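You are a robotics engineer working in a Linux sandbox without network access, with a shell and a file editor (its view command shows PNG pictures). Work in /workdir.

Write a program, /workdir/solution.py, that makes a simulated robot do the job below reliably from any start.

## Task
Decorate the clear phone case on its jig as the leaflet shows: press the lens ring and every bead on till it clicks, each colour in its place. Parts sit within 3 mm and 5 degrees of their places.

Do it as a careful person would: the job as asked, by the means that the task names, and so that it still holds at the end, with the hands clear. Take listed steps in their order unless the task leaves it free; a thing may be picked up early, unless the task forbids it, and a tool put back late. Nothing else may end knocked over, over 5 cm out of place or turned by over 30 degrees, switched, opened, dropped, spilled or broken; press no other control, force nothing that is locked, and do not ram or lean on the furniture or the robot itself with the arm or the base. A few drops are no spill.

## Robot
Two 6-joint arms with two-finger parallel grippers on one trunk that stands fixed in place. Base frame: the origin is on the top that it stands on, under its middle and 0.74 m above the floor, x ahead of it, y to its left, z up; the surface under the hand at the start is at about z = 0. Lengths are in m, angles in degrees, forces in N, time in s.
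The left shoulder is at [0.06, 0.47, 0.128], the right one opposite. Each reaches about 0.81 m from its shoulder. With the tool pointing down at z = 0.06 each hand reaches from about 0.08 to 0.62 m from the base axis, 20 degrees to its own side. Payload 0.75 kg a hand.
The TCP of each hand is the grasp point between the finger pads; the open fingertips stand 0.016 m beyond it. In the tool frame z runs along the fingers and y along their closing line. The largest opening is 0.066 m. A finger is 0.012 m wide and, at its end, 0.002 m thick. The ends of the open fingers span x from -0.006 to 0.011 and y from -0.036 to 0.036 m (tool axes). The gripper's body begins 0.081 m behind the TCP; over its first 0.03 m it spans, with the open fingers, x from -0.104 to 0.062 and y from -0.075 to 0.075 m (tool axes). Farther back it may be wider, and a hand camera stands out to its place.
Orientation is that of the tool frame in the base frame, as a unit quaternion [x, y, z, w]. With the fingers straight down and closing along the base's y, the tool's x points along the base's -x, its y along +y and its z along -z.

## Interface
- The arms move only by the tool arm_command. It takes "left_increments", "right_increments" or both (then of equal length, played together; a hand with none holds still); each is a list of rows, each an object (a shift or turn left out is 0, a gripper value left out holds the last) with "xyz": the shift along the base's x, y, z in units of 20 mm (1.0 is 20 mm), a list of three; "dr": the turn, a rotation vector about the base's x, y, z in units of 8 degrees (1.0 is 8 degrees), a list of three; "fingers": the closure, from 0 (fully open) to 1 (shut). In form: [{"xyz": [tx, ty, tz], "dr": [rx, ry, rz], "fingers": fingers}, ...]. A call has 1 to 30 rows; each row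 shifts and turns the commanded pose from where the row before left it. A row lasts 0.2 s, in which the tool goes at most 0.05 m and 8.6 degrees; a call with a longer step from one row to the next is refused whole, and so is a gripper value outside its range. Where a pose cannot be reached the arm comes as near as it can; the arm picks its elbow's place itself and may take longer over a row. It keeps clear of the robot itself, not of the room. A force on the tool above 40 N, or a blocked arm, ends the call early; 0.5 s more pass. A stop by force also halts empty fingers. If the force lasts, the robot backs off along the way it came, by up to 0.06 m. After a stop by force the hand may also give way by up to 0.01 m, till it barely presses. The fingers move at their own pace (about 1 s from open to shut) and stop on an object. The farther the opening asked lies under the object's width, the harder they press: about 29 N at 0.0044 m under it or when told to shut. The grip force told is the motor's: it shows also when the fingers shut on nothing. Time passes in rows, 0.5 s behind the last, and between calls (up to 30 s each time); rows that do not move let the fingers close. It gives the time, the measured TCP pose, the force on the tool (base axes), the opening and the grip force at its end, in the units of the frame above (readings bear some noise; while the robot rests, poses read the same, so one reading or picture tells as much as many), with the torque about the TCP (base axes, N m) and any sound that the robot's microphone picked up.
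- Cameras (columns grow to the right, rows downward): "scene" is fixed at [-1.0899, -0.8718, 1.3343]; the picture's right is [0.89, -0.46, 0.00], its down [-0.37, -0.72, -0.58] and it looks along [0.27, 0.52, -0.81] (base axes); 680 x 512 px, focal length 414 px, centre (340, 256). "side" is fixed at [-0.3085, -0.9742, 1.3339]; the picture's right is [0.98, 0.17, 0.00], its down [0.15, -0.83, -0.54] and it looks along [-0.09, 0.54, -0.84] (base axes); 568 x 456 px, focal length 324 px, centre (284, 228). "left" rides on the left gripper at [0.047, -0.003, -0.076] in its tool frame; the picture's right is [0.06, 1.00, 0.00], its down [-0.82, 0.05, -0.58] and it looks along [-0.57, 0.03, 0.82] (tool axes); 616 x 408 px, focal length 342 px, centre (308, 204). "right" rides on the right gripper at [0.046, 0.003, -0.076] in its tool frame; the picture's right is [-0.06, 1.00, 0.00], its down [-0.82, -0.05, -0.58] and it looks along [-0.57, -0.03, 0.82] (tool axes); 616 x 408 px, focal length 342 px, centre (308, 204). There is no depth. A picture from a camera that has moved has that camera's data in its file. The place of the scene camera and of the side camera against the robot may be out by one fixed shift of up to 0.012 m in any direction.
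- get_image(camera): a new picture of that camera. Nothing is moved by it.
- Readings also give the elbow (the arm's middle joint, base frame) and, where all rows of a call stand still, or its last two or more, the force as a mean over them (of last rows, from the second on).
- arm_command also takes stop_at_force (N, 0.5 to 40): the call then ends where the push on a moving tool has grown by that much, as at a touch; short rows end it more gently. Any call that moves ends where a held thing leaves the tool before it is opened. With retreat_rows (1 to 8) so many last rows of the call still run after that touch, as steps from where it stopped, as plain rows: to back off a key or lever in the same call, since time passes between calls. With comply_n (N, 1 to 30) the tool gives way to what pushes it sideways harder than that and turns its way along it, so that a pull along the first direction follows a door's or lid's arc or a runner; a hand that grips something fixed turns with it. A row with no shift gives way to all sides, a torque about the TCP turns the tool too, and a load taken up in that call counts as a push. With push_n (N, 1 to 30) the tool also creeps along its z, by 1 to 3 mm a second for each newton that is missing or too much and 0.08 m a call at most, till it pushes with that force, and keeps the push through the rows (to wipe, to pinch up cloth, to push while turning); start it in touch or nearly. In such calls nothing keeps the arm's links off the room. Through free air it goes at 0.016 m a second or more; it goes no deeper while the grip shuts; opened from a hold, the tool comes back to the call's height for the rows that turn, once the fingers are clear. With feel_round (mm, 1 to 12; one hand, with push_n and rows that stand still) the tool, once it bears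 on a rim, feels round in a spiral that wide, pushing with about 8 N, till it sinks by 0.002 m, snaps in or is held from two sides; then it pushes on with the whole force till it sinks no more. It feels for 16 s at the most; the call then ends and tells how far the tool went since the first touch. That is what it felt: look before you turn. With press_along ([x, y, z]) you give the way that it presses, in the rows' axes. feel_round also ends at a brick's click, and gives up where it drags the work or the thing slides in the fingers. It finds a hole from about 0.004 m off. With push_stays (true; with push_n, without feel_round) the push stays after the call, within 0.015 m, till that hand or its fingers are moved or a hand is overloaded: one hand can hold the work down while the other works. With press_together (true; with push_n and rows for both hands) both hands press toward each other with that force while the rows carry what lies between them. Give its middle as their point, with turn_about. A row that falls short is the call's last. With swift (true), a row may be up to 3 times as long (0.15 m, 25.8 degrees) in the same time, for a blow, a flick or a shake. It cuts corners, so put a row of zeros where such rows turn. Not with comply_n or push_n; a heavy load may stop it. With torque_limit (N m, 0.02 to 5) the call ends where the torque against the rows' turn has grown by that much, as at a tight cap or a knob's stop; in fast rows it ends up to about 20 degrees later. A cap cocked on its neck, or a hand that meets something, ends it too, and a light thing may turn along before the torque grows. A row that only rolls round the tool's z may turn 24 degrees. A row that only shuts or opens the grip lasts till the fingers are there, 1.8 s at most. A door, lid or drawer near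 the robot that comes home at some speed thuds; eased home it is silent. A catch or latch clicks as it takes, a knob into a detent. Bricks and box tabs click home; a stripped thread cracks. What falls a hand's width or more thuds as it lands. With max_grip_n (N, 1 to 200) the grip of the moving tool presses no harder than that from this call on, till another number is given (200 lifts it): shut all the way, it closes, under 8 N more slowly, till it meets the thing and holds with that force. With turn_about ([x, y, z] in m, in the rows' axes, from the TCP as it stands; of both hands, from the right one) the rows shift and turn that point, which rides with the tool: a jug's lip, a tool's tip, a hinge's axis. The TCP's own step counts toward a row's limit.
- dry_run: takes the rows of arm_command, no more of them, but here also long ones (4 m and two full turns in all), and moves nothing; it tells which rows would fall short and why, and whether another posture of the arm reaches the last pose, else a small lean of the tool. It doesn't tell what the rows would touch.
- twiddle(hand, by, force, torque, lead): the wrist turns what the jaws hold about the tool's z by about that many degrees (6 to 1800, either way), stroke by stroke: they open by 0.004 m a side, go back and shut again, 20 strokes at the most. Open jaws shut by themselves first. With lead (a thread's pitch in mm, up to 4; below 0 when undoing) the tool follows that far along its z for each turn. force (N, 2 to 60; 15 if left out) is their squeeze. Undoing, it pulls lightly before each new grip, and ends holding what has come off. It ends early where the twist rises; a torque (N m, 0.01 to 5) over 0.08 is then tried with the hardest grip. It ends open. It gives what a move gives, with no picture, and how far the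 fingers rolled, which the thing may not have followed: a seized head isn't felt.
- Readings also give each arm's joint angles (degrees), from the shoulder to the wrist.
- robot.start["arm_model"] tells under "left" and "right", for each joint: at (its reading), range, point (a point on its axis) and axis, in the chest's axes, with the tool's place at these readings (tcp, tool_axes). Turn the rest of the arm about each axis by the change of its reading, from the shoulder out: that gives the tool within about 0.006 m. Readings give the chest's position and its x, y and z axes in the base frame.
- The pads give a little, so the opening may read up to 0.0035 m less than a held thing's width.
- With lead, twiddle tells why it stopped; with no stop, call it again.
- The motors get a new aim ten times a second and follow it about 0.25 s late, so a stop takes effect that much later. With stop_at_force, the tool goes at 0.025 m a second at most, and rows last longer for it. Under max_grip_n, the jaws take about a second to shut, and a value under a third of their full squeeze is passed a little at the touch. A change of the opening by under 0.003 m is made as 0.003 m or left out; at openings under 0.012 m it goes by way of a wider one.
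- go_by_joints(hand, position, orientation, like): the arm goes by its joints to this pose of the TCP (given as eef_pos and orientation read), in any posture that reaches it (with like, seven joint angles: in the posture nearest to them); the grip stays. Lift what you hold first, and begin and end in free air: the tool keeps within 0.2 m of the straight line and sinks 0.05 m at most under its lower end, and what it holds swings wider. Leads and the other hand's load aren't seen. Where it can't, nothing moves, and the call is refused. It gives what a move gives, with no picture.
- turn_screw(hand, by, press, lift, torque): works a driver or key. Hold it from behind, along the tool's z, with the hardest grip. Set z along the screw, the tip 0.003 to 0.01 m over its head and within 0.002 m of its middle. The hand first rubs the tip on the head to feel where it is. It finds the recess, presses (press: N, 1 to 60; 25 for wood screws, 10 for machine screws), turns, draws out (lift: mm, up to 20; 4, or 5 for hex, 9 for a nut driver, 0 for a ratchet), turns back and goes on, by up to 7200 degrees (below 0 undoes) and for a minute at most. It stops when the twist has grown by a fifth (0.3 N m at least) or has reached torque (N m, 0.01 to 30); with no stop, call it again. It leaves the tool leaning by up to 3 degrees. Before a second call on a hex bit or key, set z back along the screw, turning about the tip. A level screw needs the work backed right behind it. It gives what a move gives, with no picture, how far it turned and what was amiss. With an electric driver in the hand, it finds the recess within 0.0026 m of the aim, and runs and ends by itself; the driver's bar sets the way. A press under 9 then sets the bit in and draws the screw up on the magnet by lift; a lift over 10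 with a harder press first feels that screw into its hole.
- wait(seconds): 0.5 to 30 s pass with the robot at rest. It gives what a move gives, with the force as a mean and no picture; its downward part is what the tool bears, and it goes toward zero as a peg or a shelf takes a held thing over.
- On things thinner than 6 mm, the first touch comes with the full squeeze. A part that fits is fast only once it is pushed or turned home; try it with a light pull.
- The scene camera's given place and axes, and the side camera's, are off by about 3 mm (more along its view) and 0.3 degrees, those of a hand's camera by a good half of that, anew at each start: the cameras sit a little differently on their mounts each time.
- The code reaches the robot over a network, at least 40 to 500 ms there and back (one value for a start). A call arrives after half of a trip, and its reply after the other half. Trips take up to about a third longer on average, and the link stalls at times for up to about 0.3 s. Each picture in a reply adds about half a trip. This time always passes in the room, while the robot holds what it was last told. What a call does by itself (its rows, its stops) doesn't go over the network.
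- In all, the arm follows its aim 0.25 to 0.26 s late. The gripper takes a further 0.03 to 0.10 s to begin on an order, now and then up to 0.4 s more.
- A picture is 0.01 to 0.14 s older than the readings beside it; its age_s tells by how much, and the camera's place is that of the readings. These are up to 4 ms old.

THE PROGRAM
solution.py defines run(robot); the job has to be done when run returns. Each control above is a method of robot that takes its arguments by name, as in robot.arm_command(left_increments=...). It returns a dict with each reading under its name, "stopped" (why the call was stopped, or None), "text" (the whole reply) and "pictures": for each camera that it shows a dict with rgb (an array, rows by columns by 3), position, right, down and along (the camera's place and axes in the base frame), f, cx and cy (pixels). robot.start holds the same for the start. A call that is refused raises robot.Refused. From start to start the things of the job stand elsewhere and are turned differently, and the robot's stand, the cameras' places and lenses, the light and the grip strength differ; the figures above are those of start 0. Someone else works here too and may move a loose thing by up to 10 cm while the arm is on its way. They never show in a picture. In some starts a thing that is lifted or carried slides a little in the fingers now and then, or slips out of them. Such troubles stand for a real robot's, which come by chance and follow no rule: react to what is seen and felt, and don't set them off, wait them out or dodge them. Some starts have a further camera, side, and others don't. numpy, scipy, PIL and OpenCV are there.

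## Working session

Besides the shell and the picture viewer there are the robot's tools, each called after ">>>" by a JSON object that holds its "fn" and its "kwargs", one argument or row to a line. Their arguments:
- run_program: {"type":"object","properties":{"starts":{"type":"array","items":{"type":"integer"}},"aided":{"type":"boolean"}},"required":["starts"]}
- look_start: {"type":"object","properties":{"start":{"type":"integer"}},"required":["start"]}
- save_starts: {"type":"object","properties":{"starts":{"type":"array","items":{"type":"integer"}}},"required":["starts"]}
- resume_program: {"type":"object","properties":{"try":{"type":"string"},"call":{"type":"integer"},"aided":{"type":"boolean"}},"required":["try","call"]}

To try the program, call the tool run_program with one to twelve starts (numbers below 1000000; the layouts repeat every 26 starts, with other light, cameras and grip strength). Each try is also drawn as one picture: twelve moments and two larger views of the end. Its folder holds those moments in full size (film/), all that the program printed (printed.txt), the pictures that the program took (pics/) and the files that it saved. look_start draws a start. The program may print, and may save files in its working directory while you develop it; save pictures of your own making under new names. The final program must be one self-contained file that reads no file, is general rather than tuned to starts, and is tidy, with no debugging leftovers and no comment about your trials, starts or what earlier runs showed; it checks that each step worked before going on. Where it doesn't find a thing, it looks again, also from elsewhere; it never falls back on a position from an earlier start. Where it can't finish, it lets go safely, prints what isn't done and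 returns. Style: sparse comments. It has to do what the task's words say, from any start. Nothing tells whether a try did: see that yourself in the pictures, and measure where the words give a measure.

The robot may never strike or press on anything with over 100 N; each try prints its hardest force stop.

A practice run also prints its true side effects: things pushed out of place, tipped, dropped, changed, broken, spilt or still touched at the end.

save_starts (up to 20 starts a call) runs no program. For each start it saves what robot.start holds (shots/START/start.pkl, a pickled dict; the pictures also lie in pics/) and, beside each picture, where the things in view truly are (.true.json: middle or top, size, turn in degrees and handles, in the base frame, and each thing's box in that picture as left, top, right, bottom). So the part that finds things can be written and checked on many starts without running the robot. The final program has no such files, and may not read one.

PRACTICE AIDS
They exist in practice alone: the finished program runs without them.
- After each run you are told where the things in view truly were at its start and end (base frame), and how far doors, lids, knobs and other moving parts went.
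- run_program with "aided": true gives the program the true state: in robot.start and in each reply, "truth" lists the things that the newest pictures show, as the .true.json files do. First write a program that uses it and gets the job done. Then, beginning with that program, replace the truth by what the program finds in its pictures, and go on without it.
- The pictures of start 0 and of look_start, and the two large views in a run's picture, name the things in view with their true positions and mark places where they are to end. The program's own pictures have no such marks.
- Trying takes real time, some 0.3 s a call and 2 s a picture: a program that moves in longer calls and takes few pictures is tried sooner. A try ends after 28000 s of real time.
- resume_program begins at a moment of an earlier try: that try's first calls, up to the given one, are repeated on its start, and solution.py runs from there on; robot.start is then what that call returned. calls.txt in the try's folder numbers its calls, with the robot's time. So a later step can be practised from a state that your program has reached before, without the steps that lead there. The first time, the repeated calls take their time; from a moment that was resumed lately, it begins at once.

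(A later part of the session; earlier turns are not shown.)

View /workdir/my/a.png

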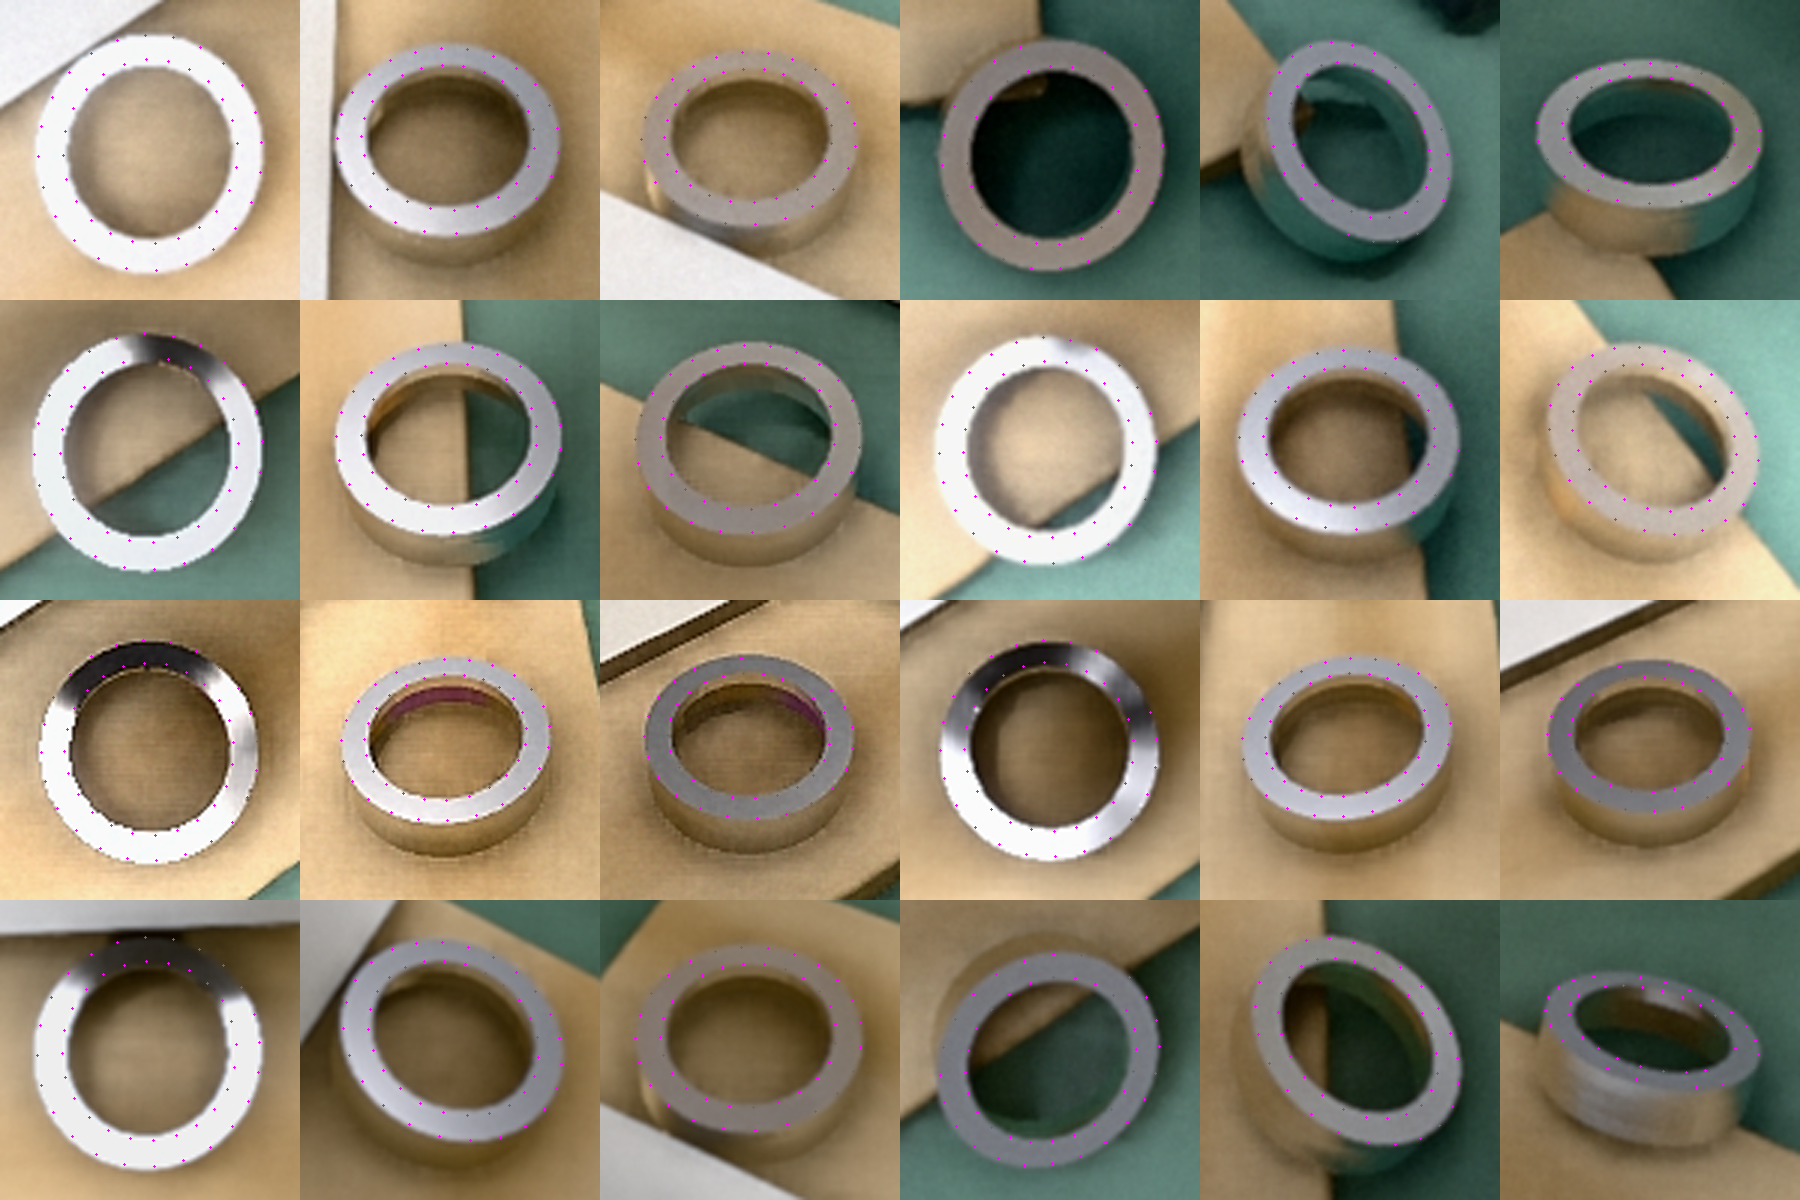

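```bash
cd /workdir && ls -la . src runs && wc -l src/*.py
```

```text
.:
total 132
drwxr-xr-x  8 agent agent  4096 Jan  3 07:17 .
drwxr-xr-x 22 root  root   4096 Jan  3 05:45 ..
-rw-r--r--  1 agent agent  3406 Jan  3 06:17 an1.py
-rw-r--r--  1 agent agent  1209 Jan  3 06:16 an2.py
-rw-r--r--  1 agent agent  1490 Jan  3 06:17 an3.py
-rw-r--r--  1 agent agent  1297 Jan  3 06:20 an4.py
-rw-r--r--  1 agent agent  1146 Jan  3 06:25 an5.py
-rw-r--r--  1 agent agent  2348 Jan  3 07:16 dev.py
-rw-r--r--  1 agent agent   446 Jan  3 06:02 mont.py
drwxrwxrwx  2 agent agent  4096 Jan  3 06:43 my
drwxr-xr-x  2 agent agent  4096 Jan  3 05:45 pics
drwxr-xr-x 21 agent agent  4096 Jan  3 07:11 runs
drwxr-xr-x 31 agent agent  4096 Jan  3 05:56 shots
-rw-r--r--  1 agent agent 28730 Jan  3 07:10 solution.py
drwxr-xr-x  2 agent agent  4096 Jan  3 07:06 src
drwxr-xr-x  3 agent agent  4096 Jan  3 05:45 start0
-rw-r--r--  1 agent agent   610 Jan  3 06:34 z1.py
-rw-r--r--  1 agent agent  2603 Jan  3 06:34 z2.py
-rw-r--r--  1 agent agent   735 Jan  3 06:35 z3.py
-rw-r--r--  1 agent agent   600 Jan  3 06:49 z4.py
-rw-r--r--  1 agent agent   568 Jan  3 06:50 z5.py
-rw-r--r--  1 agent agent   371 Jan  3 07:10 z6.py
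-rw-r--r--  1 agent agent  1513 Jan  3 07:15 z7.py
-rw-r--r--  1 agent agent   718 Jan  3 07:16 z8.py
-rw-r--r--  1 agent agent  1971 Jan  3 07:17 z9.py

runs:
total 84
drwxr-xr-x 21 agent agent 4096 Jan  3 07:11 .
drwxr-xr-x  8 agent agent 4096 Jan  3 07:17 ..
drwxr-xr-x  3 agent agent 4096 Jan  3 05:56 003_start2
drwxr-xr-x  4 agent agent 4096 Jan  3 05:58 004_start1
drwxr-xr-x  4 agent agent 4096 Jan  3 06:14 005_start3
drwxr-xr-x  4 agent agent 4096 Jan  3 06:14 005_start5
drwxr-xr-x  4 agent agent 4096 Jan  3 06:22 006_start1
drwxr-xr-x  4 agent agent 4096 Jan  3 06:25 007_start0
drwxr-xr-x  4 agent agent 4096 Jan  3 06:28 008_start1
drwxr-xr-x  4 agent agent 4096 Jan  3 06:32 009_start1
drwxr-xr-x  4 agent agent 4096 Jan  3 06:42 010_start1
drwxr-xr-x  4 agent agent 4096 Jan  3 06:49 011_start1
drwxr-xr-x  4 agent agent 4096 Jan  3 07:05 012_start1
drwxr-xr-x  4 agent agent 4096 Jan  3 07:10 013_start12
drwxr-xr-x  4 agent agent 4096 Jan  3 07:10 013_start14
drwxr-xr-x  4 agent agent 4096 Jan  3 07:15 014_start15
drwxr-xr-x  4 agent agent 4096 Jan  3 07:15 014_start17
drwxr-xr-x  4 agent agent 4096 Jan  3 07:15 014_start18
drwxr-xr-x  4 agent agent 4096 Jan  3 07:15 014_start20
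drwxr-xr-x  4 agent agent 4096 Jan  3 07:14 014_start23
drwxr-xr-x  4 agent agent 4096 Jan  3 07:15 014_start7

src:
total 88
drwxr-xr-x 2 agent agent  4096 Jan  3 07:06 .
drwxr-xr-x 8 agent agent  4096 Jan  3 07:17 ..
-rw-r--r-- 1 agent agent  8378 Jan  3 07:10 arm.py
-rw-r--r-- 1 agent agent 11356 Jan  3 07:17 bead.py
-rw-r--r-- 1 agent agent  7339 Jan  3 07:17 bench.py
-rw-r--r-- 1 agent agent  4580 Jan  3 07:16 case.py
-rw-r--r-- 1 agent agent  2997 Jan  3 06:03 exp1.py
-rw-r--r-- 1 agent agent  2047 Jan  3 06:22 exp2.py
-rw-r--r-- 1 agent agent  2312 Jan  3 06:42 exp3.py
-rw-r--r-- 1 agent agent  1434 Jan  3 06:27 exp3b.py
-rw-r--r-- 1 agent agent  3990 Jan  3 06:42 exp4.py
-rw-r--r-- 1 agent agent   435 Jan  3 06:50 exp4a.py
-rw-r--r-- 1 agent agent  2567 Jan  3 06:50 exp5.py
-rw-r--r-- 1 agent agent  6263 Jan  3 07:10 exp6.py
-rw-r--r-- 1 agent agent  2324 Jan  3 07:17 kin.py
  190 src/arm.py
  207 src/bead.py
  146 src/bench.py
   87 src/case.py
   54 src/exp1.py
   43 src/exp2.py
   45 src/exp3.py
   23 src/exp3b.py
   66 src/exp4.py
   11 src/exp4a.py
   42 src/exp5.py
  120 src/exp6.py
   81 src/kin.py
 1115 total
```

```bash
cd /workdir && cat src/kin.py src/arm.py
```

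```text
import itertools
import re

import cv2
import numpy as np
from scipy.optimize import least_squares
from scipy.spatial.transform import Rotation

DEG = np.pi / 180
UP = np.array([0.0, 0.0, 1.0])
UPPER, FORE, HAND = np.array([0.05955, 0.0, 0.3]), 0.3, 0.19974
FLANGE = np.array([[0.0, 0, 1], [0, 1, 0], [-1, 0, 0]])


def rx(a):
    c, s = np.cos(a), np.sin(a)
    return np.array([[1, 0, 0], [0, c, -s], [0, s, c]])


def ry(a):
    c, s = np.cos(a), np.sin(a)
    return np.array([[c, 0, s], [0, 1, 0], [-s, 0, c]])


def rz(a):
    c, s = np.cos(a), np.sin(a)
    return np.array([[c, -s, 0], [s, c, 0], [0, 0, 1]])


def rotvec(R):
    return Rotation.from_matrix(R).as_rotvec()


def rotmat(w):
    return cv2.Rodrigues(np.asarray(w, float))[0]


def unit(v):
    return np.asarray(v, float) / np.linalg.norm(v)


def wrap(a):
    return (a + np.pi) % (2 * np.pi) - np.pi


def attitude(heading, tilt):
    """Tool axes with the camera facing `heading`; a positive tilt swings the fingers that way."""
    return rz(heading) @ ry(-tilt) @ np.diag([-1.0, 1, -1])


def forward(shoulder, q):
    A = rz(q[0]) @ ry(q[1])
    B = A @ ry(q[2] - np.pi / 2)
    R = B @ rx(q[3]) @ ry(q[4]) @ rx(q[5]) @ FLANGE
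    return shoulder + A @ UPPER + FORE * B[:, 0] + HAND * R[:, 2], R


def inverse(shoulder, p, R):
    w = p - HAND * R[:, 2] - shoulder
    r, upper = np.hypot(w[0], w[1]), np.linalg.norm(UPPER)
    c = (w @ w - upper ** 2 - FORE ** 2) / (2 * upper * FORE)
    if abs(c) > 1:
        return None
    bend, crook = np.arccos(c), np.arctan2(UPPER[0], UPPER[2])
    q0 = np.arctan2(w[1], w[0])
    q1 = np.arctan2(r, w[2]) - np.arctan2(FORE * np.sin(bend), upper + FORE * c) - crook
    q2 = bend + crook
    W = (rz(q0) @ ry(q1 + q2 - np.pi / 2)).T @ R @ FLANGE.T
    return np.array([q0, q1, q2, np.arctan2(W[1, 0], -W[2, 0]), np.arccos(np.clip(W[0, 0], -1, 1)),
                     np.arctan2(W[0, 1], W[0, 2])])


def jacobian(q):
    A = rz(q[0]) @ ry(q[1])
    B = A @ ry(q[2] - np.pi / 2)
    p, R = forward(0, q)
    shoulder, elbow = np.zeros(3), A @ UPPER
    wrist = elbow + FORE * B[:, 0]
    axes = np.array([UP, A[:, 1], A[:, 1], B[:, 0], (B @ rx(q[3]))[:, 1], R[:, 2]])
    pivots = np.array([shoulder, shoulder, elbow, wrist, wrist, wrist])
    return np.vstack([np.cross(axes, p - pivots).T, axes.T])


LOWER = np.array([-170, -60, 22, -150, 14, -170]) * DEG
HIGHER = np.array([170, 66, 165, 150, 121, 170]) * DEG
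STIFFNESS = np.array([43, 265, 227, 78, 37, 10.4])
FRICTION = np.array([0.14, 1.05, 0.38, 0.1, 0.17, 0.18]) * DEG
DROOP = np.array([0, -2.25, -1.0, -0.55, -0.3, 0.18]) * DEG
# Spread of the calibration: joint zeros, base shift, base tilt, camera shift, camera turn.
SPREAD = np.r_[np.array([2, 1, 1, 5, 3, 4]) * DEG, 0.015, 0.015, 0.005, [0.6 * DEG] * 2,
               [0.002] * 3, [0.2 * DEG] * 3]


class Trouble(Exception):
    """A step did not work out and may be tried again."""


class View:
    """A hand camera's picture with the joint angles it was taken at."""

    def __init__(self, arm, picture):
        self.arm, self.rgb, self.width = arm, picture["rgb"], arm.width
        self.f, self.centre = picture["f"], np.array([picture["cx"], picture["cy"]]) - 0.5
        R = camera_axes(picture) @ arm.mount_axes.T
        self.q = inverse(arm.shoulder, picture["position"] - R @ arm.mount, R)
        if self.q is None:
            self.q = arm.q
        self.refresh()

    def refresh(self):
        self.eye, self.axes = self.arm.camera(self.q)

    def project(self, points):
        local = (points - self.eye) @ self.axes
        return self.f * local[..., :2] / np.maximum(local[..., 2:], 1e-3) + self.centre

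    def rays(self, pixels):
        d = np.c_[(np.reshape(pixels, (-1, 2)) - self.centre) / self.f, np.ones(np.size(pixels) // 2)]
        return d @ self.axes.T / np.linalg.norm(d, axis=1, keepdims=True)

    def ground(self, pixels, z):
        d = self.rays(pixels)
        return self.eye + d * (z - self.eye[2]) / np.minimum(d[:, 2:], -1e-3)


def camera_axes(picture):
    return Rotation.from_matrix(np.c_[picture["right"], picture["down"], picture["along"]]).as_matrix()


class Arm:
    """One arm: its calibrated kinematics and a servo that makes up for friction and droop."""

    def __init__(self, robot, name):
        start = robot.start
        self.robot, self.name, self.side = robot, name, 1 if name == "left" else -1
        self.shoulder = np.round(np.add(start["arm_model"][name]["point"][1], start["chest position"]), 3)
        self.cal = np.zeros(len(SPREAD))
        self.clicks = 0
        self.read(start)
        p, R = forward(self.shoulder, self.q)
        picture = start["pictures"][name]
        self.mount, self.mount_axes = R.T @ (picture["position"] - p), R.T @ camera_axes(picture)
        self.rebase()

    def read(self, reply):
        n = self.name
        R = Rotation.from_quat(reply[n + "_orientation"]).as_matrix()
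        self.q = inverse(self.shoulder, np.array(reply[n + "_eef_pos"]), R)
        if self.q is None:
            flip = -self.side
            self.q = np.delete(reply[n + "_joint angles"], 2) * [flip, 1, 1, flip, 1, flip] * DEG
        self.width, self.force = reply[n + "_width"], np.array(reply[n + "_wrist_force"])
        self.clicks += bool(re.search("heard:.*(snap|click)", reply["text"]))

    def rebase(self):
        self.trim, self.lean = np.zeros(6), np.zeros(6)
        self.order = self.q + self.droop(self.q)

    def droop(self, q):
        axes, (p, R) = jacobian(q)[3:].T, forward(self.shoulder, q)
        elbow = rz(q[0]) @ ry(q[1]) @ UPPER
        load = p - (HAND - 0.05) * R[:, 2] - self.shoulder
        levers = np.array([load, load + 0.7 * elbow, load - elbow, R[:, 2], R[:, 2], R[:, 0]])
        return DROOP * np.sum(axes * np.cross(levers, -UP), axis=1)

    def pose(self, q=None, cal=None):
        cal = self.cal if cal is None else cal
        p, R = forward(0, (self.q if q is None else q) + cal[:6])
        tilt = rx(cal[9]) @ ry(cal[10])
        return self.shoulder + cal[6:9] + tilt @ p, tilt @ R

    def camera(self, q, cal=None):
        cal = self.cal if cal is None else cal
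        p, R = self.pose(q, cal)
        return p + R @ (self.mount + cal[11:14]), R @ rotmat(cal[14:17]) @ self.mount_axes

    def joints(self, p, R, slack=0.0):
        """Joint readings that put the tool truly at this pose, or None if it is out of reach."""
        tilt = rx(self.cal[9]) @ ry(self.cal[10])
        q = inverse(0, tilt.T @ (p - self.shoulder - self.cal[6:9]), tilt.T @ R)
        if q is None:
            return None
        q = q - self.cal[:6]
        return q if np.all(q > LOWER - slack) and np.all(q < HIGHER + slack) else None

    def look(self):
        """A picture, taken once the arm has come to rest."""
        for _ in range(4):
            view = View(self, self.robot.get_image(camera=self.name)["pictures"][self.name])
            drift, self.q = np.linalg.norm(view.eye - self.camera(self.q)[0]), view.q
            if drift < 0.0004:
                break
        return view

    def send(self, orders, fingers=None, **options):
        rows, (p, R) = [], forward(self.shoulder, self.order)
        for order in orders:
            p1, R1 = forward(self.shoulder, order)
            shift, turn = (p1 - p) / 0.02, rotvec(R1 @ R.T) / (8 * DEG)
            n = int(max(np.linalg.norm(shift) / 2.4, np.linalg.norm(turn) / 1.05)) + 1
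            rows += [{"xyz": (shift / n).tolist(), "dr": (turn / n).tolist()} for _ in range(n)]
            p, R = p1, R1
        if fingers is not None:
            rows[0]["fingers"] = float(fingers)
        self.order = orders[-1]
        for i in range(0, len(rows), 30):
            reply = self.robot.arm_command(**{self.name + "_increments": rows[i:i + 30]}, **options)
            self.read(reply)
            if reply["stopped"] or "out of reach" in reply["text"]:
                self.rebase()
                raise Trouble(f"the {self.name} arm stopped short")

    def follow(self, path, fingers=None):
        orders, last = [], self.q
        for q in path:
            self.lean = np.clip(self.lean + (q - last) / (0.05 * DEG), -1, 1)
            orders.append(q + self.droop(q) + self.trim + FRICTION * self.lean)
            last = q
        self.send(orders + orders[-1:], fingers)

    def between(self, a, b, pace=0.03):
        n = 1
        while True:
            path = np.linspace(a, b, n + 1)
            poses = [forward(0, q) for q in path]
            need = max(max(np.linalg.norm(v[0] - u[0]) / pace, np.linalg.norm(v[1] - u[1]) / (11 * DEG))
                       for u, v in zip(poses, poses[1:]))
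            if need <= 1:
                return list(path[1:])
            n = int(n * need) + 1

    def glide(self, p, R, pace=0.008, fingers=None):
        """Move in a straight line."""
        p0, R0 = self.pose()
        turn = rotvec(R @ R0.T)
        n = int(max(np.linalg.norm(p - p0) / pace, np.linalg.norm(turn) / (4 * DEG))) + 1
        path = [self.joints(p0 + (p - p0) * t, rotmat(turn * t) @ R0, 3 * DEG) for t in np.arange(1, n + 1) / n]
        if any(q is None for q in path) or np.abs(np.diff([self.q] + path, axis=0)).max() > 30 * DEG:
            raise Trouble("a straight move is out of reach")
        self.follow(path, fingers)

    def error(self, goal, R, point):
        p0, R0 = self.pose()
        return np.r_[goal - p0 - R0 @ point, rotvec(R @ R0.T)]

    def nudge(self, goal, R, point, slack):
        """One correction of a point of the tool, made mostly with the joints that run lightly."""
        J = jacobian(self.q + self.cal[:6])
        J[:3] += np.cross(J[3:].T, self.pose()[1] @ point).T
        weight = 1 / np.r_[slack, [1.5 * DEG] * 3]
        A = np.vstack([J * weight[:, None], np.eye(6) / (2 * DEG)])
        step = np.linalg.lstsq(A, np.r_[self.error(goal, R, point) * weight, np.zeros(6)], rcond=None)[0]
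        aim = self.q + step
        self.lean = np.clip(step / (0.06 * DEG), -1, 1)
        self.send([aim + self.droop(aim) + self.trim + 0.85 * FRICTION * self.lean])
        self.trim += 0.5 * np.clip(aim - self.q, -0.4 * DEG, 0.4 * DEG)

    def settle(self, goal, R, point=np.zeros(3), slack=(0.0005, 0.0005, 0.001), tries=12):
        for _ in range(tries):
            error = self.error(goal, R, point)
            if np.all(np.abs(error[:3]) < slack) and np.linalg.norm(error[3:]) < 2 * DEG:
                return True
            self.nudge(goal, R, point, np.array(slack))
        return False

    def grip(self, opening, **options):
        self.send([self.order] * 2, closure(opening), **options)


def closure(opening):
    return float(np.clip(1 - opening / 0.066, 0, 1))
```

```bash
cd /workdir && cat src/case.py src/bead.py
```

```text
PLATE = 0.036
ROW, COLUMN = 0.0235, 0.025
# The holes in the case's own frame, from the lens end on.
HOLES = np.array([(0.03 + 1.1 * ROW, -COLUMN)] + [
    (0.03 - ROW * k / 2, y) for k in range(9) for y in ((0,) if k % 2 else (COLUMN, -COLUMN))])
# The jig, its clamps and the case as boxes: middle, half size, top.
JIG_PARTS = [((0, 0), (0.095, 0.06), 0.02), ((0, 0), (0.088, 0.012), 0.03), ((0, 0), (0.012, 0.049), 0.03),
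             ((0, 0), (0.078, 0.04), 0.031), ((-0.018, 0), (0.056, 0.037), PLATE), ((0, -0.018), (0.074, 0.019), PLATE)]


def dark_spots(rgb):
    grey = cv2.GaussianBlur(rgb[..., 1].astype(np.float32), (0, 0), 0.6)
    paper = cv2.morphologyEx(grey, cv2.MORPH_CLOSE, np.ones((33, 33), np.uint8))
    _, labels, stats, _ = cv2.connectedComponentsWithStats(((grey < 0.75 * paper) & (paper > 70)).astype(np.uint8))
    spots = []
    for i, (x, y, w, h, area) in enumerate(stats):
        if not (10 < area < 700 and area > 0.58 * w * h and min(x, y) > 3
                and x + w < rgb.shape[1] - 3 and y + h < rgb.shape[0] - 3):
            continue
        window = np.s_[y - 3:y + h + 3, x - 3:x + w + 3]
        patch, near = grey[window], cv2.dilate((labels[window] == i).astype(np.uint8), np.ones((5, 5))) > 0
        rim, core = np.median(patch[~near]), np.percentile(patch[labels[window] == i], 60)
        if patch[~near].min() < 0.78 * rim or core > 0.8 * rim:
            continue
        m = cv2.moments(np.clip((rim - patch) / (rim - core) * 2 - 0.4, 0, 1) * near)
        spots.append((x - 3 + m["m10"] / m["m00"], y - 3 + m["m01"] / m["m00"]))
    return np.reshape(spots, (-1, 2))


def match_lattice(points, tolerance=0.006):
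    """Placings of the hole pattern on these level points as (count, centre, yaw, pairs), the best first."""
    z, model = points[:, 0] + 1j * points[:, 1], HOLES[:, 0] + 1j * HOLES[:, 1]
    found = {}
    for i, j in np.argwhere(np.abs(np.abs(z[:, None] - z) / (2 * ROW) - 1) < 0.15):
        turn = (z[j] - z[i]) / (2 * ROW)
        for origin in z[i] - turn * model:
            gaps = np.abs(z[:, None] - origin - turn * model)
            pairs = tuple((k, gaps[:, k].argmin()) for k in np.flatnonzero(gaps.min(axis=0) < tolerance))
            found[pairs] = (len(pairs), np.array([origin.real, origin.imag]), np.angle(turn), np.array(pairs))
    return sorted(found.values(), key=lambda m: -m[0])


class Case:
    def __init__(self, centre, yaw):
        self.place = np.r_[centre, yaw]

    def world(self, flat, z, place=None):
        x, y, yaw = self.place if place is None else place
        return np.asarray(flat) @ rz(yaw).T[:2] + (x, y, z)

    def draw(self, grid, centre, half, value):
        corners = self.world(np.add(centre, np.multiply(half, [(1, 1), (1, -1), (-1, -1), (-1, 1)])), 0)
        cv2.fillConvexPoly(grid, cells(corners), value)

    def sight(self, view):
        """The holes in a view whose place may be off by more than a row, as (view, holes, pixels)."""
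        spots = dark_spots(view.rgb)
        matches = [m for m in match_lattice(view.ground(spots, PLATE))
                   if np.linalg.norm(m[1] - self.place[:2]) < 0.09 and abs(wrap(m[2] - self.place[2])) < 0.35]
        if not matches or matches[0][0] < 8:
            return None
        count, centre, _, pairs = matches[0]
        if any(m[0] == count and np.linalg.norm(m[1] - centre) > 0.012 for m in matches):
            return None
        _, good = cv2.findHomography(HOLES[pairs[:, 0]] * 1000, spots[pairs[:, 1]], cv2.RANSAC, 1.0)
        if good is None or good.sum() < 8:
            return None
        pairs = pairs[good.ravel() > 0]
        return view, HOLES[pairs[:, 0]], spots[pairs[:, 1]]

    def calibrate(self, arm, sightings, loose):
        """Fit the arm's true kinematics, and the case's place if that is still loose, to the holes seen."""
        spread = np.r_[SPREAD, np.array([0.1, 0.1, 0.5]) * loose]

        def misses(x):
            for view, holes, pixels in sightings:
                eye, axes = arm.camera(view.q, x * spread)
                local = (self.world(holes, PLATE, self.place + (x * spread)[-3:]) - eye) @ axes
                yield (view.f * local[:, :2] / local[:, 2:] + view.centre - pixels).ravel()

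        x = least_squares(lambda x: np.concatenate([0.6 * x, *misses(x)]), np.r_[arm.cal / SPREAD, 0, 0, 0],
                          loss="soft_l1", f_scale=1.2, max_nfev=30).x
        errors = [np.sqrt(np.mean(miss ** 2)) for miss in misses(x)]
        arm.cal, self.place = (x * spread)[:-3], self.place + (x * spread)[-3:]
        return errors


# Per colour: hue and its leeway in degrees, least saturation, and a mix of channels that sets it off from the bench.
COLOURS = {"red": (1, 14, 0.55, (1, -1.5, 0)), "yellow": (51, 10, 0.52, (0.3, 0.7, -1.4)),
           "green": (156, 18, 0.66, (-1.5, 1, 0)), "blue": (214, 18, 0.62, (-1.5, 0, 1)),
           "purple": (275, 22, 0.38, (0, -1.3, 1))}
RADIUS, HEIGHT, PEG = 0.0067, 0.014, 0.004
RING, RING_HEIGHT = (0.0133, 0.017), 0.009
# Outlines of a bead's head and peg as (height over the head's underside, radius).
PROFILES = [np.array([(0, RADIUS)] + [(0.008 + 0.006 * np.sin(t), RADIUS * np.cos(t)) for t in np.linspace(0, 1.5, 7)]),
            np.array([(0.002, 0.0029), (-0.003, 0.0029), (-PEG, 0.002)])]


def frame(axis):
    """Right-handed axes whose z is this axis."""
    x = unit(np.cross(axis, UP if abs(axis[2]) < 0.9 else (0, 1, 0)))
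    return np.c_[x, np.cross(axis, x), axis]


def lathe(profile, base, axis, n=24):
    t = np.arange(n) * 2 * np.pi / n
    spokes = np.c_[np.cos(t), np.sin(t)] @ frame(axis)[:, :2].T
    return np.concatenate([base + h * axis + r * spokes for h, r in profile])


def sample(image, pixels):
    pixels = np.asarray(pixels, np.float32)
    values = cv2.remap(image, pixels.reshape(1, -1, 2), None, cv2.INTER_LINEAR, borderMode=cv2.BORDER_REPLICATE)
    return values.reshape(pixels.shape[:-1] + image.shape[2:]).astype(float)


def colour_masks(view):
    h, s, v = cv2.split(cv2.cvtColor(cv2.GaussianBlur(view.rgb, (0, 0), 0.7), cv2.COLOR_RGB2HSV))
    return {colour: ((np.abs((h - hue + 180) % 360 - 180) < width) & (s > least) & (s * v > 55)).astype(np.uint8)
            for colour, (hue, width, least, _) in COLOURS.items()}


def colour_blobs(view):
    """Round patches of the beads' colours as (colour, pixel, radius, area of the whole patch)."""
    blobs = []
    for colour, mask in colour_masks(view).items():
        mask = cv2.morphologyEx(mask, cv2.MORPH_CLOSE, disc(3))
        for contour in cv2.findContours(mask, cv2.RETR_EXTERNAL, cv2.CHAIN_APPROX_SIMPLE)[0]:
            x, y, w, h = cv2.boundingRect(contour)
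            if min(w, h) < 5:
                continue
            patch = cv2.drawContours(np.zeros((h + 2, w + 2), np.uint8), [contour], 0, 1, -1, offset=(1 - x, 1 - y))
            depth = cv2.distanceTransform(patch, cv2.DIST_L2, cv2.DIST_MASK_PRECISE)
            first = depth.max()
            area = cv2.morphologyEx(patch, cv2.MORPH_OPEN, disc(min(int(first), 20) | 1)).sum()
            for _ in range(3):
                _, radius, _, peak = cv2.minMaxLoc(depth)
                if radius < max(2.2, 0.7 * first):
                    break
                around = cv2.circle(np.zeros_like(patch), peak, int(1.6 * radius), 1, -1)
                m = cv2.moments(np.maximum(depth - 0.6 * radius, 0) * around)
                blobs.append((colour, np.array([x - 1 + m["m10"] / m["m00"], y - 1 + m["m01"] / m["m00"]]), radius, area))
                depth[around > 0] = 0
    return blobs


def read_pattern(view):
    """The colour for each hole, if the view shows the leaflet's picture of the finished case."""
    blobs = [b for b in colour_blobs(view) if b[3] < 9 * b[2] ** 2]
    if len(blobs) < len(HOLES):
        return None
    pixels, model = np.array([b[1] for b in blobs]), np.c_[HOLES * 1000, np.ones(len(HOLES))]
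    for i, pixel in enumerate(pixels):
        around = np.argsort(np.linalg.norm(pixels - pixel, axis=1))[1:7]
        for j, k in itertools.permutations(around, 2):
            affine = np.linalg.solve(model[[6, 3, 4]], pixels[[i, j, k]])
            pitch = np.sqrt(max(-np.linalg.det(affine[:2]), 0)) * ROW * 1000
            guess = model @ affine
            for least in (7, 11, len(HOLES)):
                gaps = np.linalg.norm(guess[:, None] - pixels, axis=2)
                found, nearest = gaps.min(axis=1) < 0.3 * pitch, gaps.argmin(axis=1)
                H = cv2.findHomography(model[found, :2], pixels[nearest[found]])[0] if found.sum() >= least else None
                if H is None:
                    break
                guess = cv2.perspectiveTransform(model[None, :, :2], H)[0]
            else:
                if np.linalg.norm(guess - pixels[nearest], axis=1).max() < 0.12 * pitch:
                    return [blobs[n][0] for n in nearest]
    return None


def bead_outline(view, base, axis):
    """Points of the bead that lie on its outline in this view, and the outward normals in the picture."""
    hulls, points, normals = [], [], []
    for profile in PROFILES:
        solid = lathe(profile, base, axis)
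        flat = view.project(solid).astype(np.float32)
        order = cv2.convexHull(flat, returnPoints=False)[:, 0]
        order = np.r_[order, order[0]]
        hulls.append((solid[order], flat[order]))
    for (solid, flat), (_, other), n in zip(hulls, hulls[::-1], (48, 36)):
        steps = np.diff(flat, axis=0)
        run = np.r_[0, np.cumsum(np.linalg.norm(steps, axis=1))]
        place = np.interp((np.arange(n) + 0.5) * run[-1] / n, run, np.arange(len(run)))
        i = place.astype(int)
        rim = solid[i] + (solid[i + 1] - solid[i]) * (place - i)[:, None]
        free = [cv2.pointPolygonTest(other, tuple(p), True) < -1 for p in view.project(rim).tolist()]
        points.append(rim[free])
        normals.append((steps[i, ::-1] * (1, -1) / np.diff(run)[i, None])[free])
    return np.concatenate(points), np.concatenate(normals)


def strongest_edge(strength, offsets):
    """Per row of edge strengths: the offset of the peak and its height."""
    k = np.argmax((strength * (1 - 0.4 * (offsets / offsets[-1]) ** 2))[:, 1:-1], axis=1) + 1
    a, b, c = (strength[np.arange(len(k)), k + j] for j in (-1, 0, 1))
    return offsets[k] + np.clip(0.5 * (c - a) / np.maximum(2 * b - a - c, 1e-6), -1, 1) * (offsets[1] - offsets[0]), b


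def bead_edges(view, colour, base, axis, reach):
    points, normals = bead_outline(view, base, axis)
    pixel = (base - view.eye) @ view.axes[:, 2] / view.f
    offsets = np.linspace(-1, 1, 25) * (reach / pixel + 1.5)
    line = view.project(points)[:, None] + normals[:, None] * offsets[:, None]
    inner, outer = (sample(view.rgb, line + d * normals[:, None]) @ COLOURS[colour][2] for d in (-0.8, 0.8))
    shift, strength = strongest_edge((inner - outer) * np.clip(inner / 20 + 1, 0, 1), offsets)
    return points, normals, shift, np.clip(strength / 15 - 1, 0, 1) * (inner.max(axis=1) > 25)


def track(views, edges, base, axis, reaches, spread=(0.01, 1.0)):
    """Move a round part until its edges lie on those in the views; `spread` is the trust in the first guess."""
    base0, axis0 = base, axis
    hold = np.linalg.inv(spread[0] * np.eye(3) if np.ndim(spread[0]) < 2 else spread[0])
    for reach in reaches:
        rows = [np.c_[hold, np.zeros((3, 3))], np.c_[np.zeros((3, 3)), np.eye(3) / spread[1]]]
        wants, weights = [hold @ (base0 - base), np.cross(axis, axis0) / spread[1]], [np.ones(6)]
        for view in views:
            points, normals, shift, weight = edges(view, base, axis, reach)
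            local = (points - view.eye) @ view.axes
            way = np.c_[normals, -np.sum(normals * local[:, :2], axis=1) / local[:, 2]] @ view.axes.T
            rows.append(np.c_[way, np.cross(points - base, way)] * view.f / local[:, 2:] / 1.5)
            wants.append(shift / 1.5)
            weights.append(weight)
        A, b, weight = np.concatenate(rows), np.concatenate(wants), np.concatenate(weights)
        step = np.zeros(6)
        for scale in (reach / 0.001, reach / 0.002, 0.4):
            w = weight / (1 + ((b - A @ step) / max(scale, 0.4)) ** 2)
            w[:6] = 1
            step = np.linalg.solve(A.T @ (A * w[:, None]), A.T @ (b * w))
        base, axis = base + step[:3], rotmat(step[3:]) @ axis
    return base, axis, float(np.mean(w[6:]))


def track_bead(views, colour, base, axis, reaches=(0.003, 0.003, 0.002, 0.002, 0.001, 0.001), spread=(0.005, 0.4)):
    return track(views, lambda view, *rest: bead_edges(view, colour, *rest), base, axis, reaches, spread)


def fit_bead(views, colour, centre):
    """The best pose of a bead near this place, whichever way it lies."""
    axes = [UP] + [rz(yaw * DEG) @ ry(tilt * DEG) @ UP for tilt, n in ((90, 12), (45, 4), (135, 4))
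                   for yaw in range(0, 360, 360 // n)]
    base, axis, _ = max((track_bead(views, colour, centre - 0.006 * a, a) for a in axes), key=lambda fit: fit[2])
    return track_bead(views, colour, base, axis, (0.0015, 0.001, 0.001, 0.001))


def ring_edges(view, base, axis, reach):
    """Where the grey band of the ring's top face runs."""
    inner, points, outer = np.split(lathe([(RING_HEIGHT, r) for r in np.linspace(*RING, 3)], base, axis, 48), 3)
    middle = view.project(points)
    normals = (np.roll(middle, -1, axis=0) - np.roll(middle, 1, axis=0))[:, ::-1] * (1, -1)
    normals /= np.linalg.norm(normals, axis=1, keepdims=True)
    half = np.abs(np.sum((view.project(outer) - view.project(inner)) * normals, axis=1))[:, None] / 2
    offsets = np.linspace(-1, 1, 31) * (reach * view.f / np.linalg.norm(base - view.eye) + 1.5)
    a, b, c, d = (np.log(sample(view.rgb, middle[:, None] + normals[:, None] * (offsets + step)[..., None]) + 20)
                  for step in (-half - 1, 1 - half, half - 1, half + 1))
    ab, bc, cd = (np.linalg.norm(u - v + 1.5 * (u - v - np.mean(u - v, axis=2, keepdims=True)), axis=2)
                  for u, v in ((a, b), (b, c), (c, d)))
    grey = np.clip(1.5 - 4 * np.ptp(b + c, axis=2) / 2, 0.1, 1)
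    shift, strength = strongest_edge((np.sqrt(ab * cd) - 0.5 * bc) * grey, offsets)
    return points, normals, shift, np.clip(strength / 0.06 - 0.7, 0, 1)


def ring_spots(view):
    """Places with ring-sized edges all round them, as (strength, point)."""
    low = np.maximum(cells(view.eye) - 190, 0)
    window = np.s_[low[1]:low[1] + 380, low[0]:low[0] + 380]
    flat = np.log(cv2.GaussianBlur(overhead(view, view.rgb, 0.016)[window], (0, 0), 0.6) + 20)
    seen = cv2.erode(overhead(view, unhidden(view), 0.016)[window], disc(7))
    gx, gy = cv2.Sobel(flat, -1, 1, 0), cv2.Sobel(flat, -1, 0, 1)
    grain = np.sum((gx + 1j * gy) ** 2, axis=2) / (np.sum(gx ** 2 + gy ** 2, axis=2) + 0.3) * seen
    z = np.arange(-19, 20) + 1j * np.arange(-19, 20)[:, None]
    band, sectors = (np.abs(z) > 10.5) & (np.abs(z) < 19), []
    for turn in np.exp(1j * np.arange(6) * np.pi / 3):
        part = band & (np.abs(np.angle(z / turn)) < np.pi / 6)
        kernel = part * np.exp(2j * np.angle(z)) / part.sum()
        sectors.append(cv2.filter2D(grain.real.copy(), -1, kernel.real) + cv2.filter2D(grain.imag.copy(), -1, kernel.imag))
    score, spots = np.sort(sectors, axis=0)[:3].mean(axis=0), []
    for _ in range(3):
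        _, strength, _, peak = cv2.minMaxLoc(score)
        spots.append((strength, np.r_[CORNER + CELL * (low + peak), 0.016]))
        cv2.circle(score, peak, 20, 0, -1)
    return spots


def track_ring(views, base, axis, reaches=(0.004, 0.004, 0.003, 0.002, 0.001, 0.001), spread=(0.006, 0.3)):
    return track(views, ring_edges, base, axis, reaches, spread)


def fit_ring(views, top):
    axes = [UP] + [rz(yaw * DEG) @ ry(24 * DEG) @ UP for yaw in range(0, 360, 45)]
    return max((track_ring(views, top + dz * UP - RING_HEIGHT * a, a) for a in axes for dz in (-0.004, 0.004)),
               key=lambda fit: fit[2])
```

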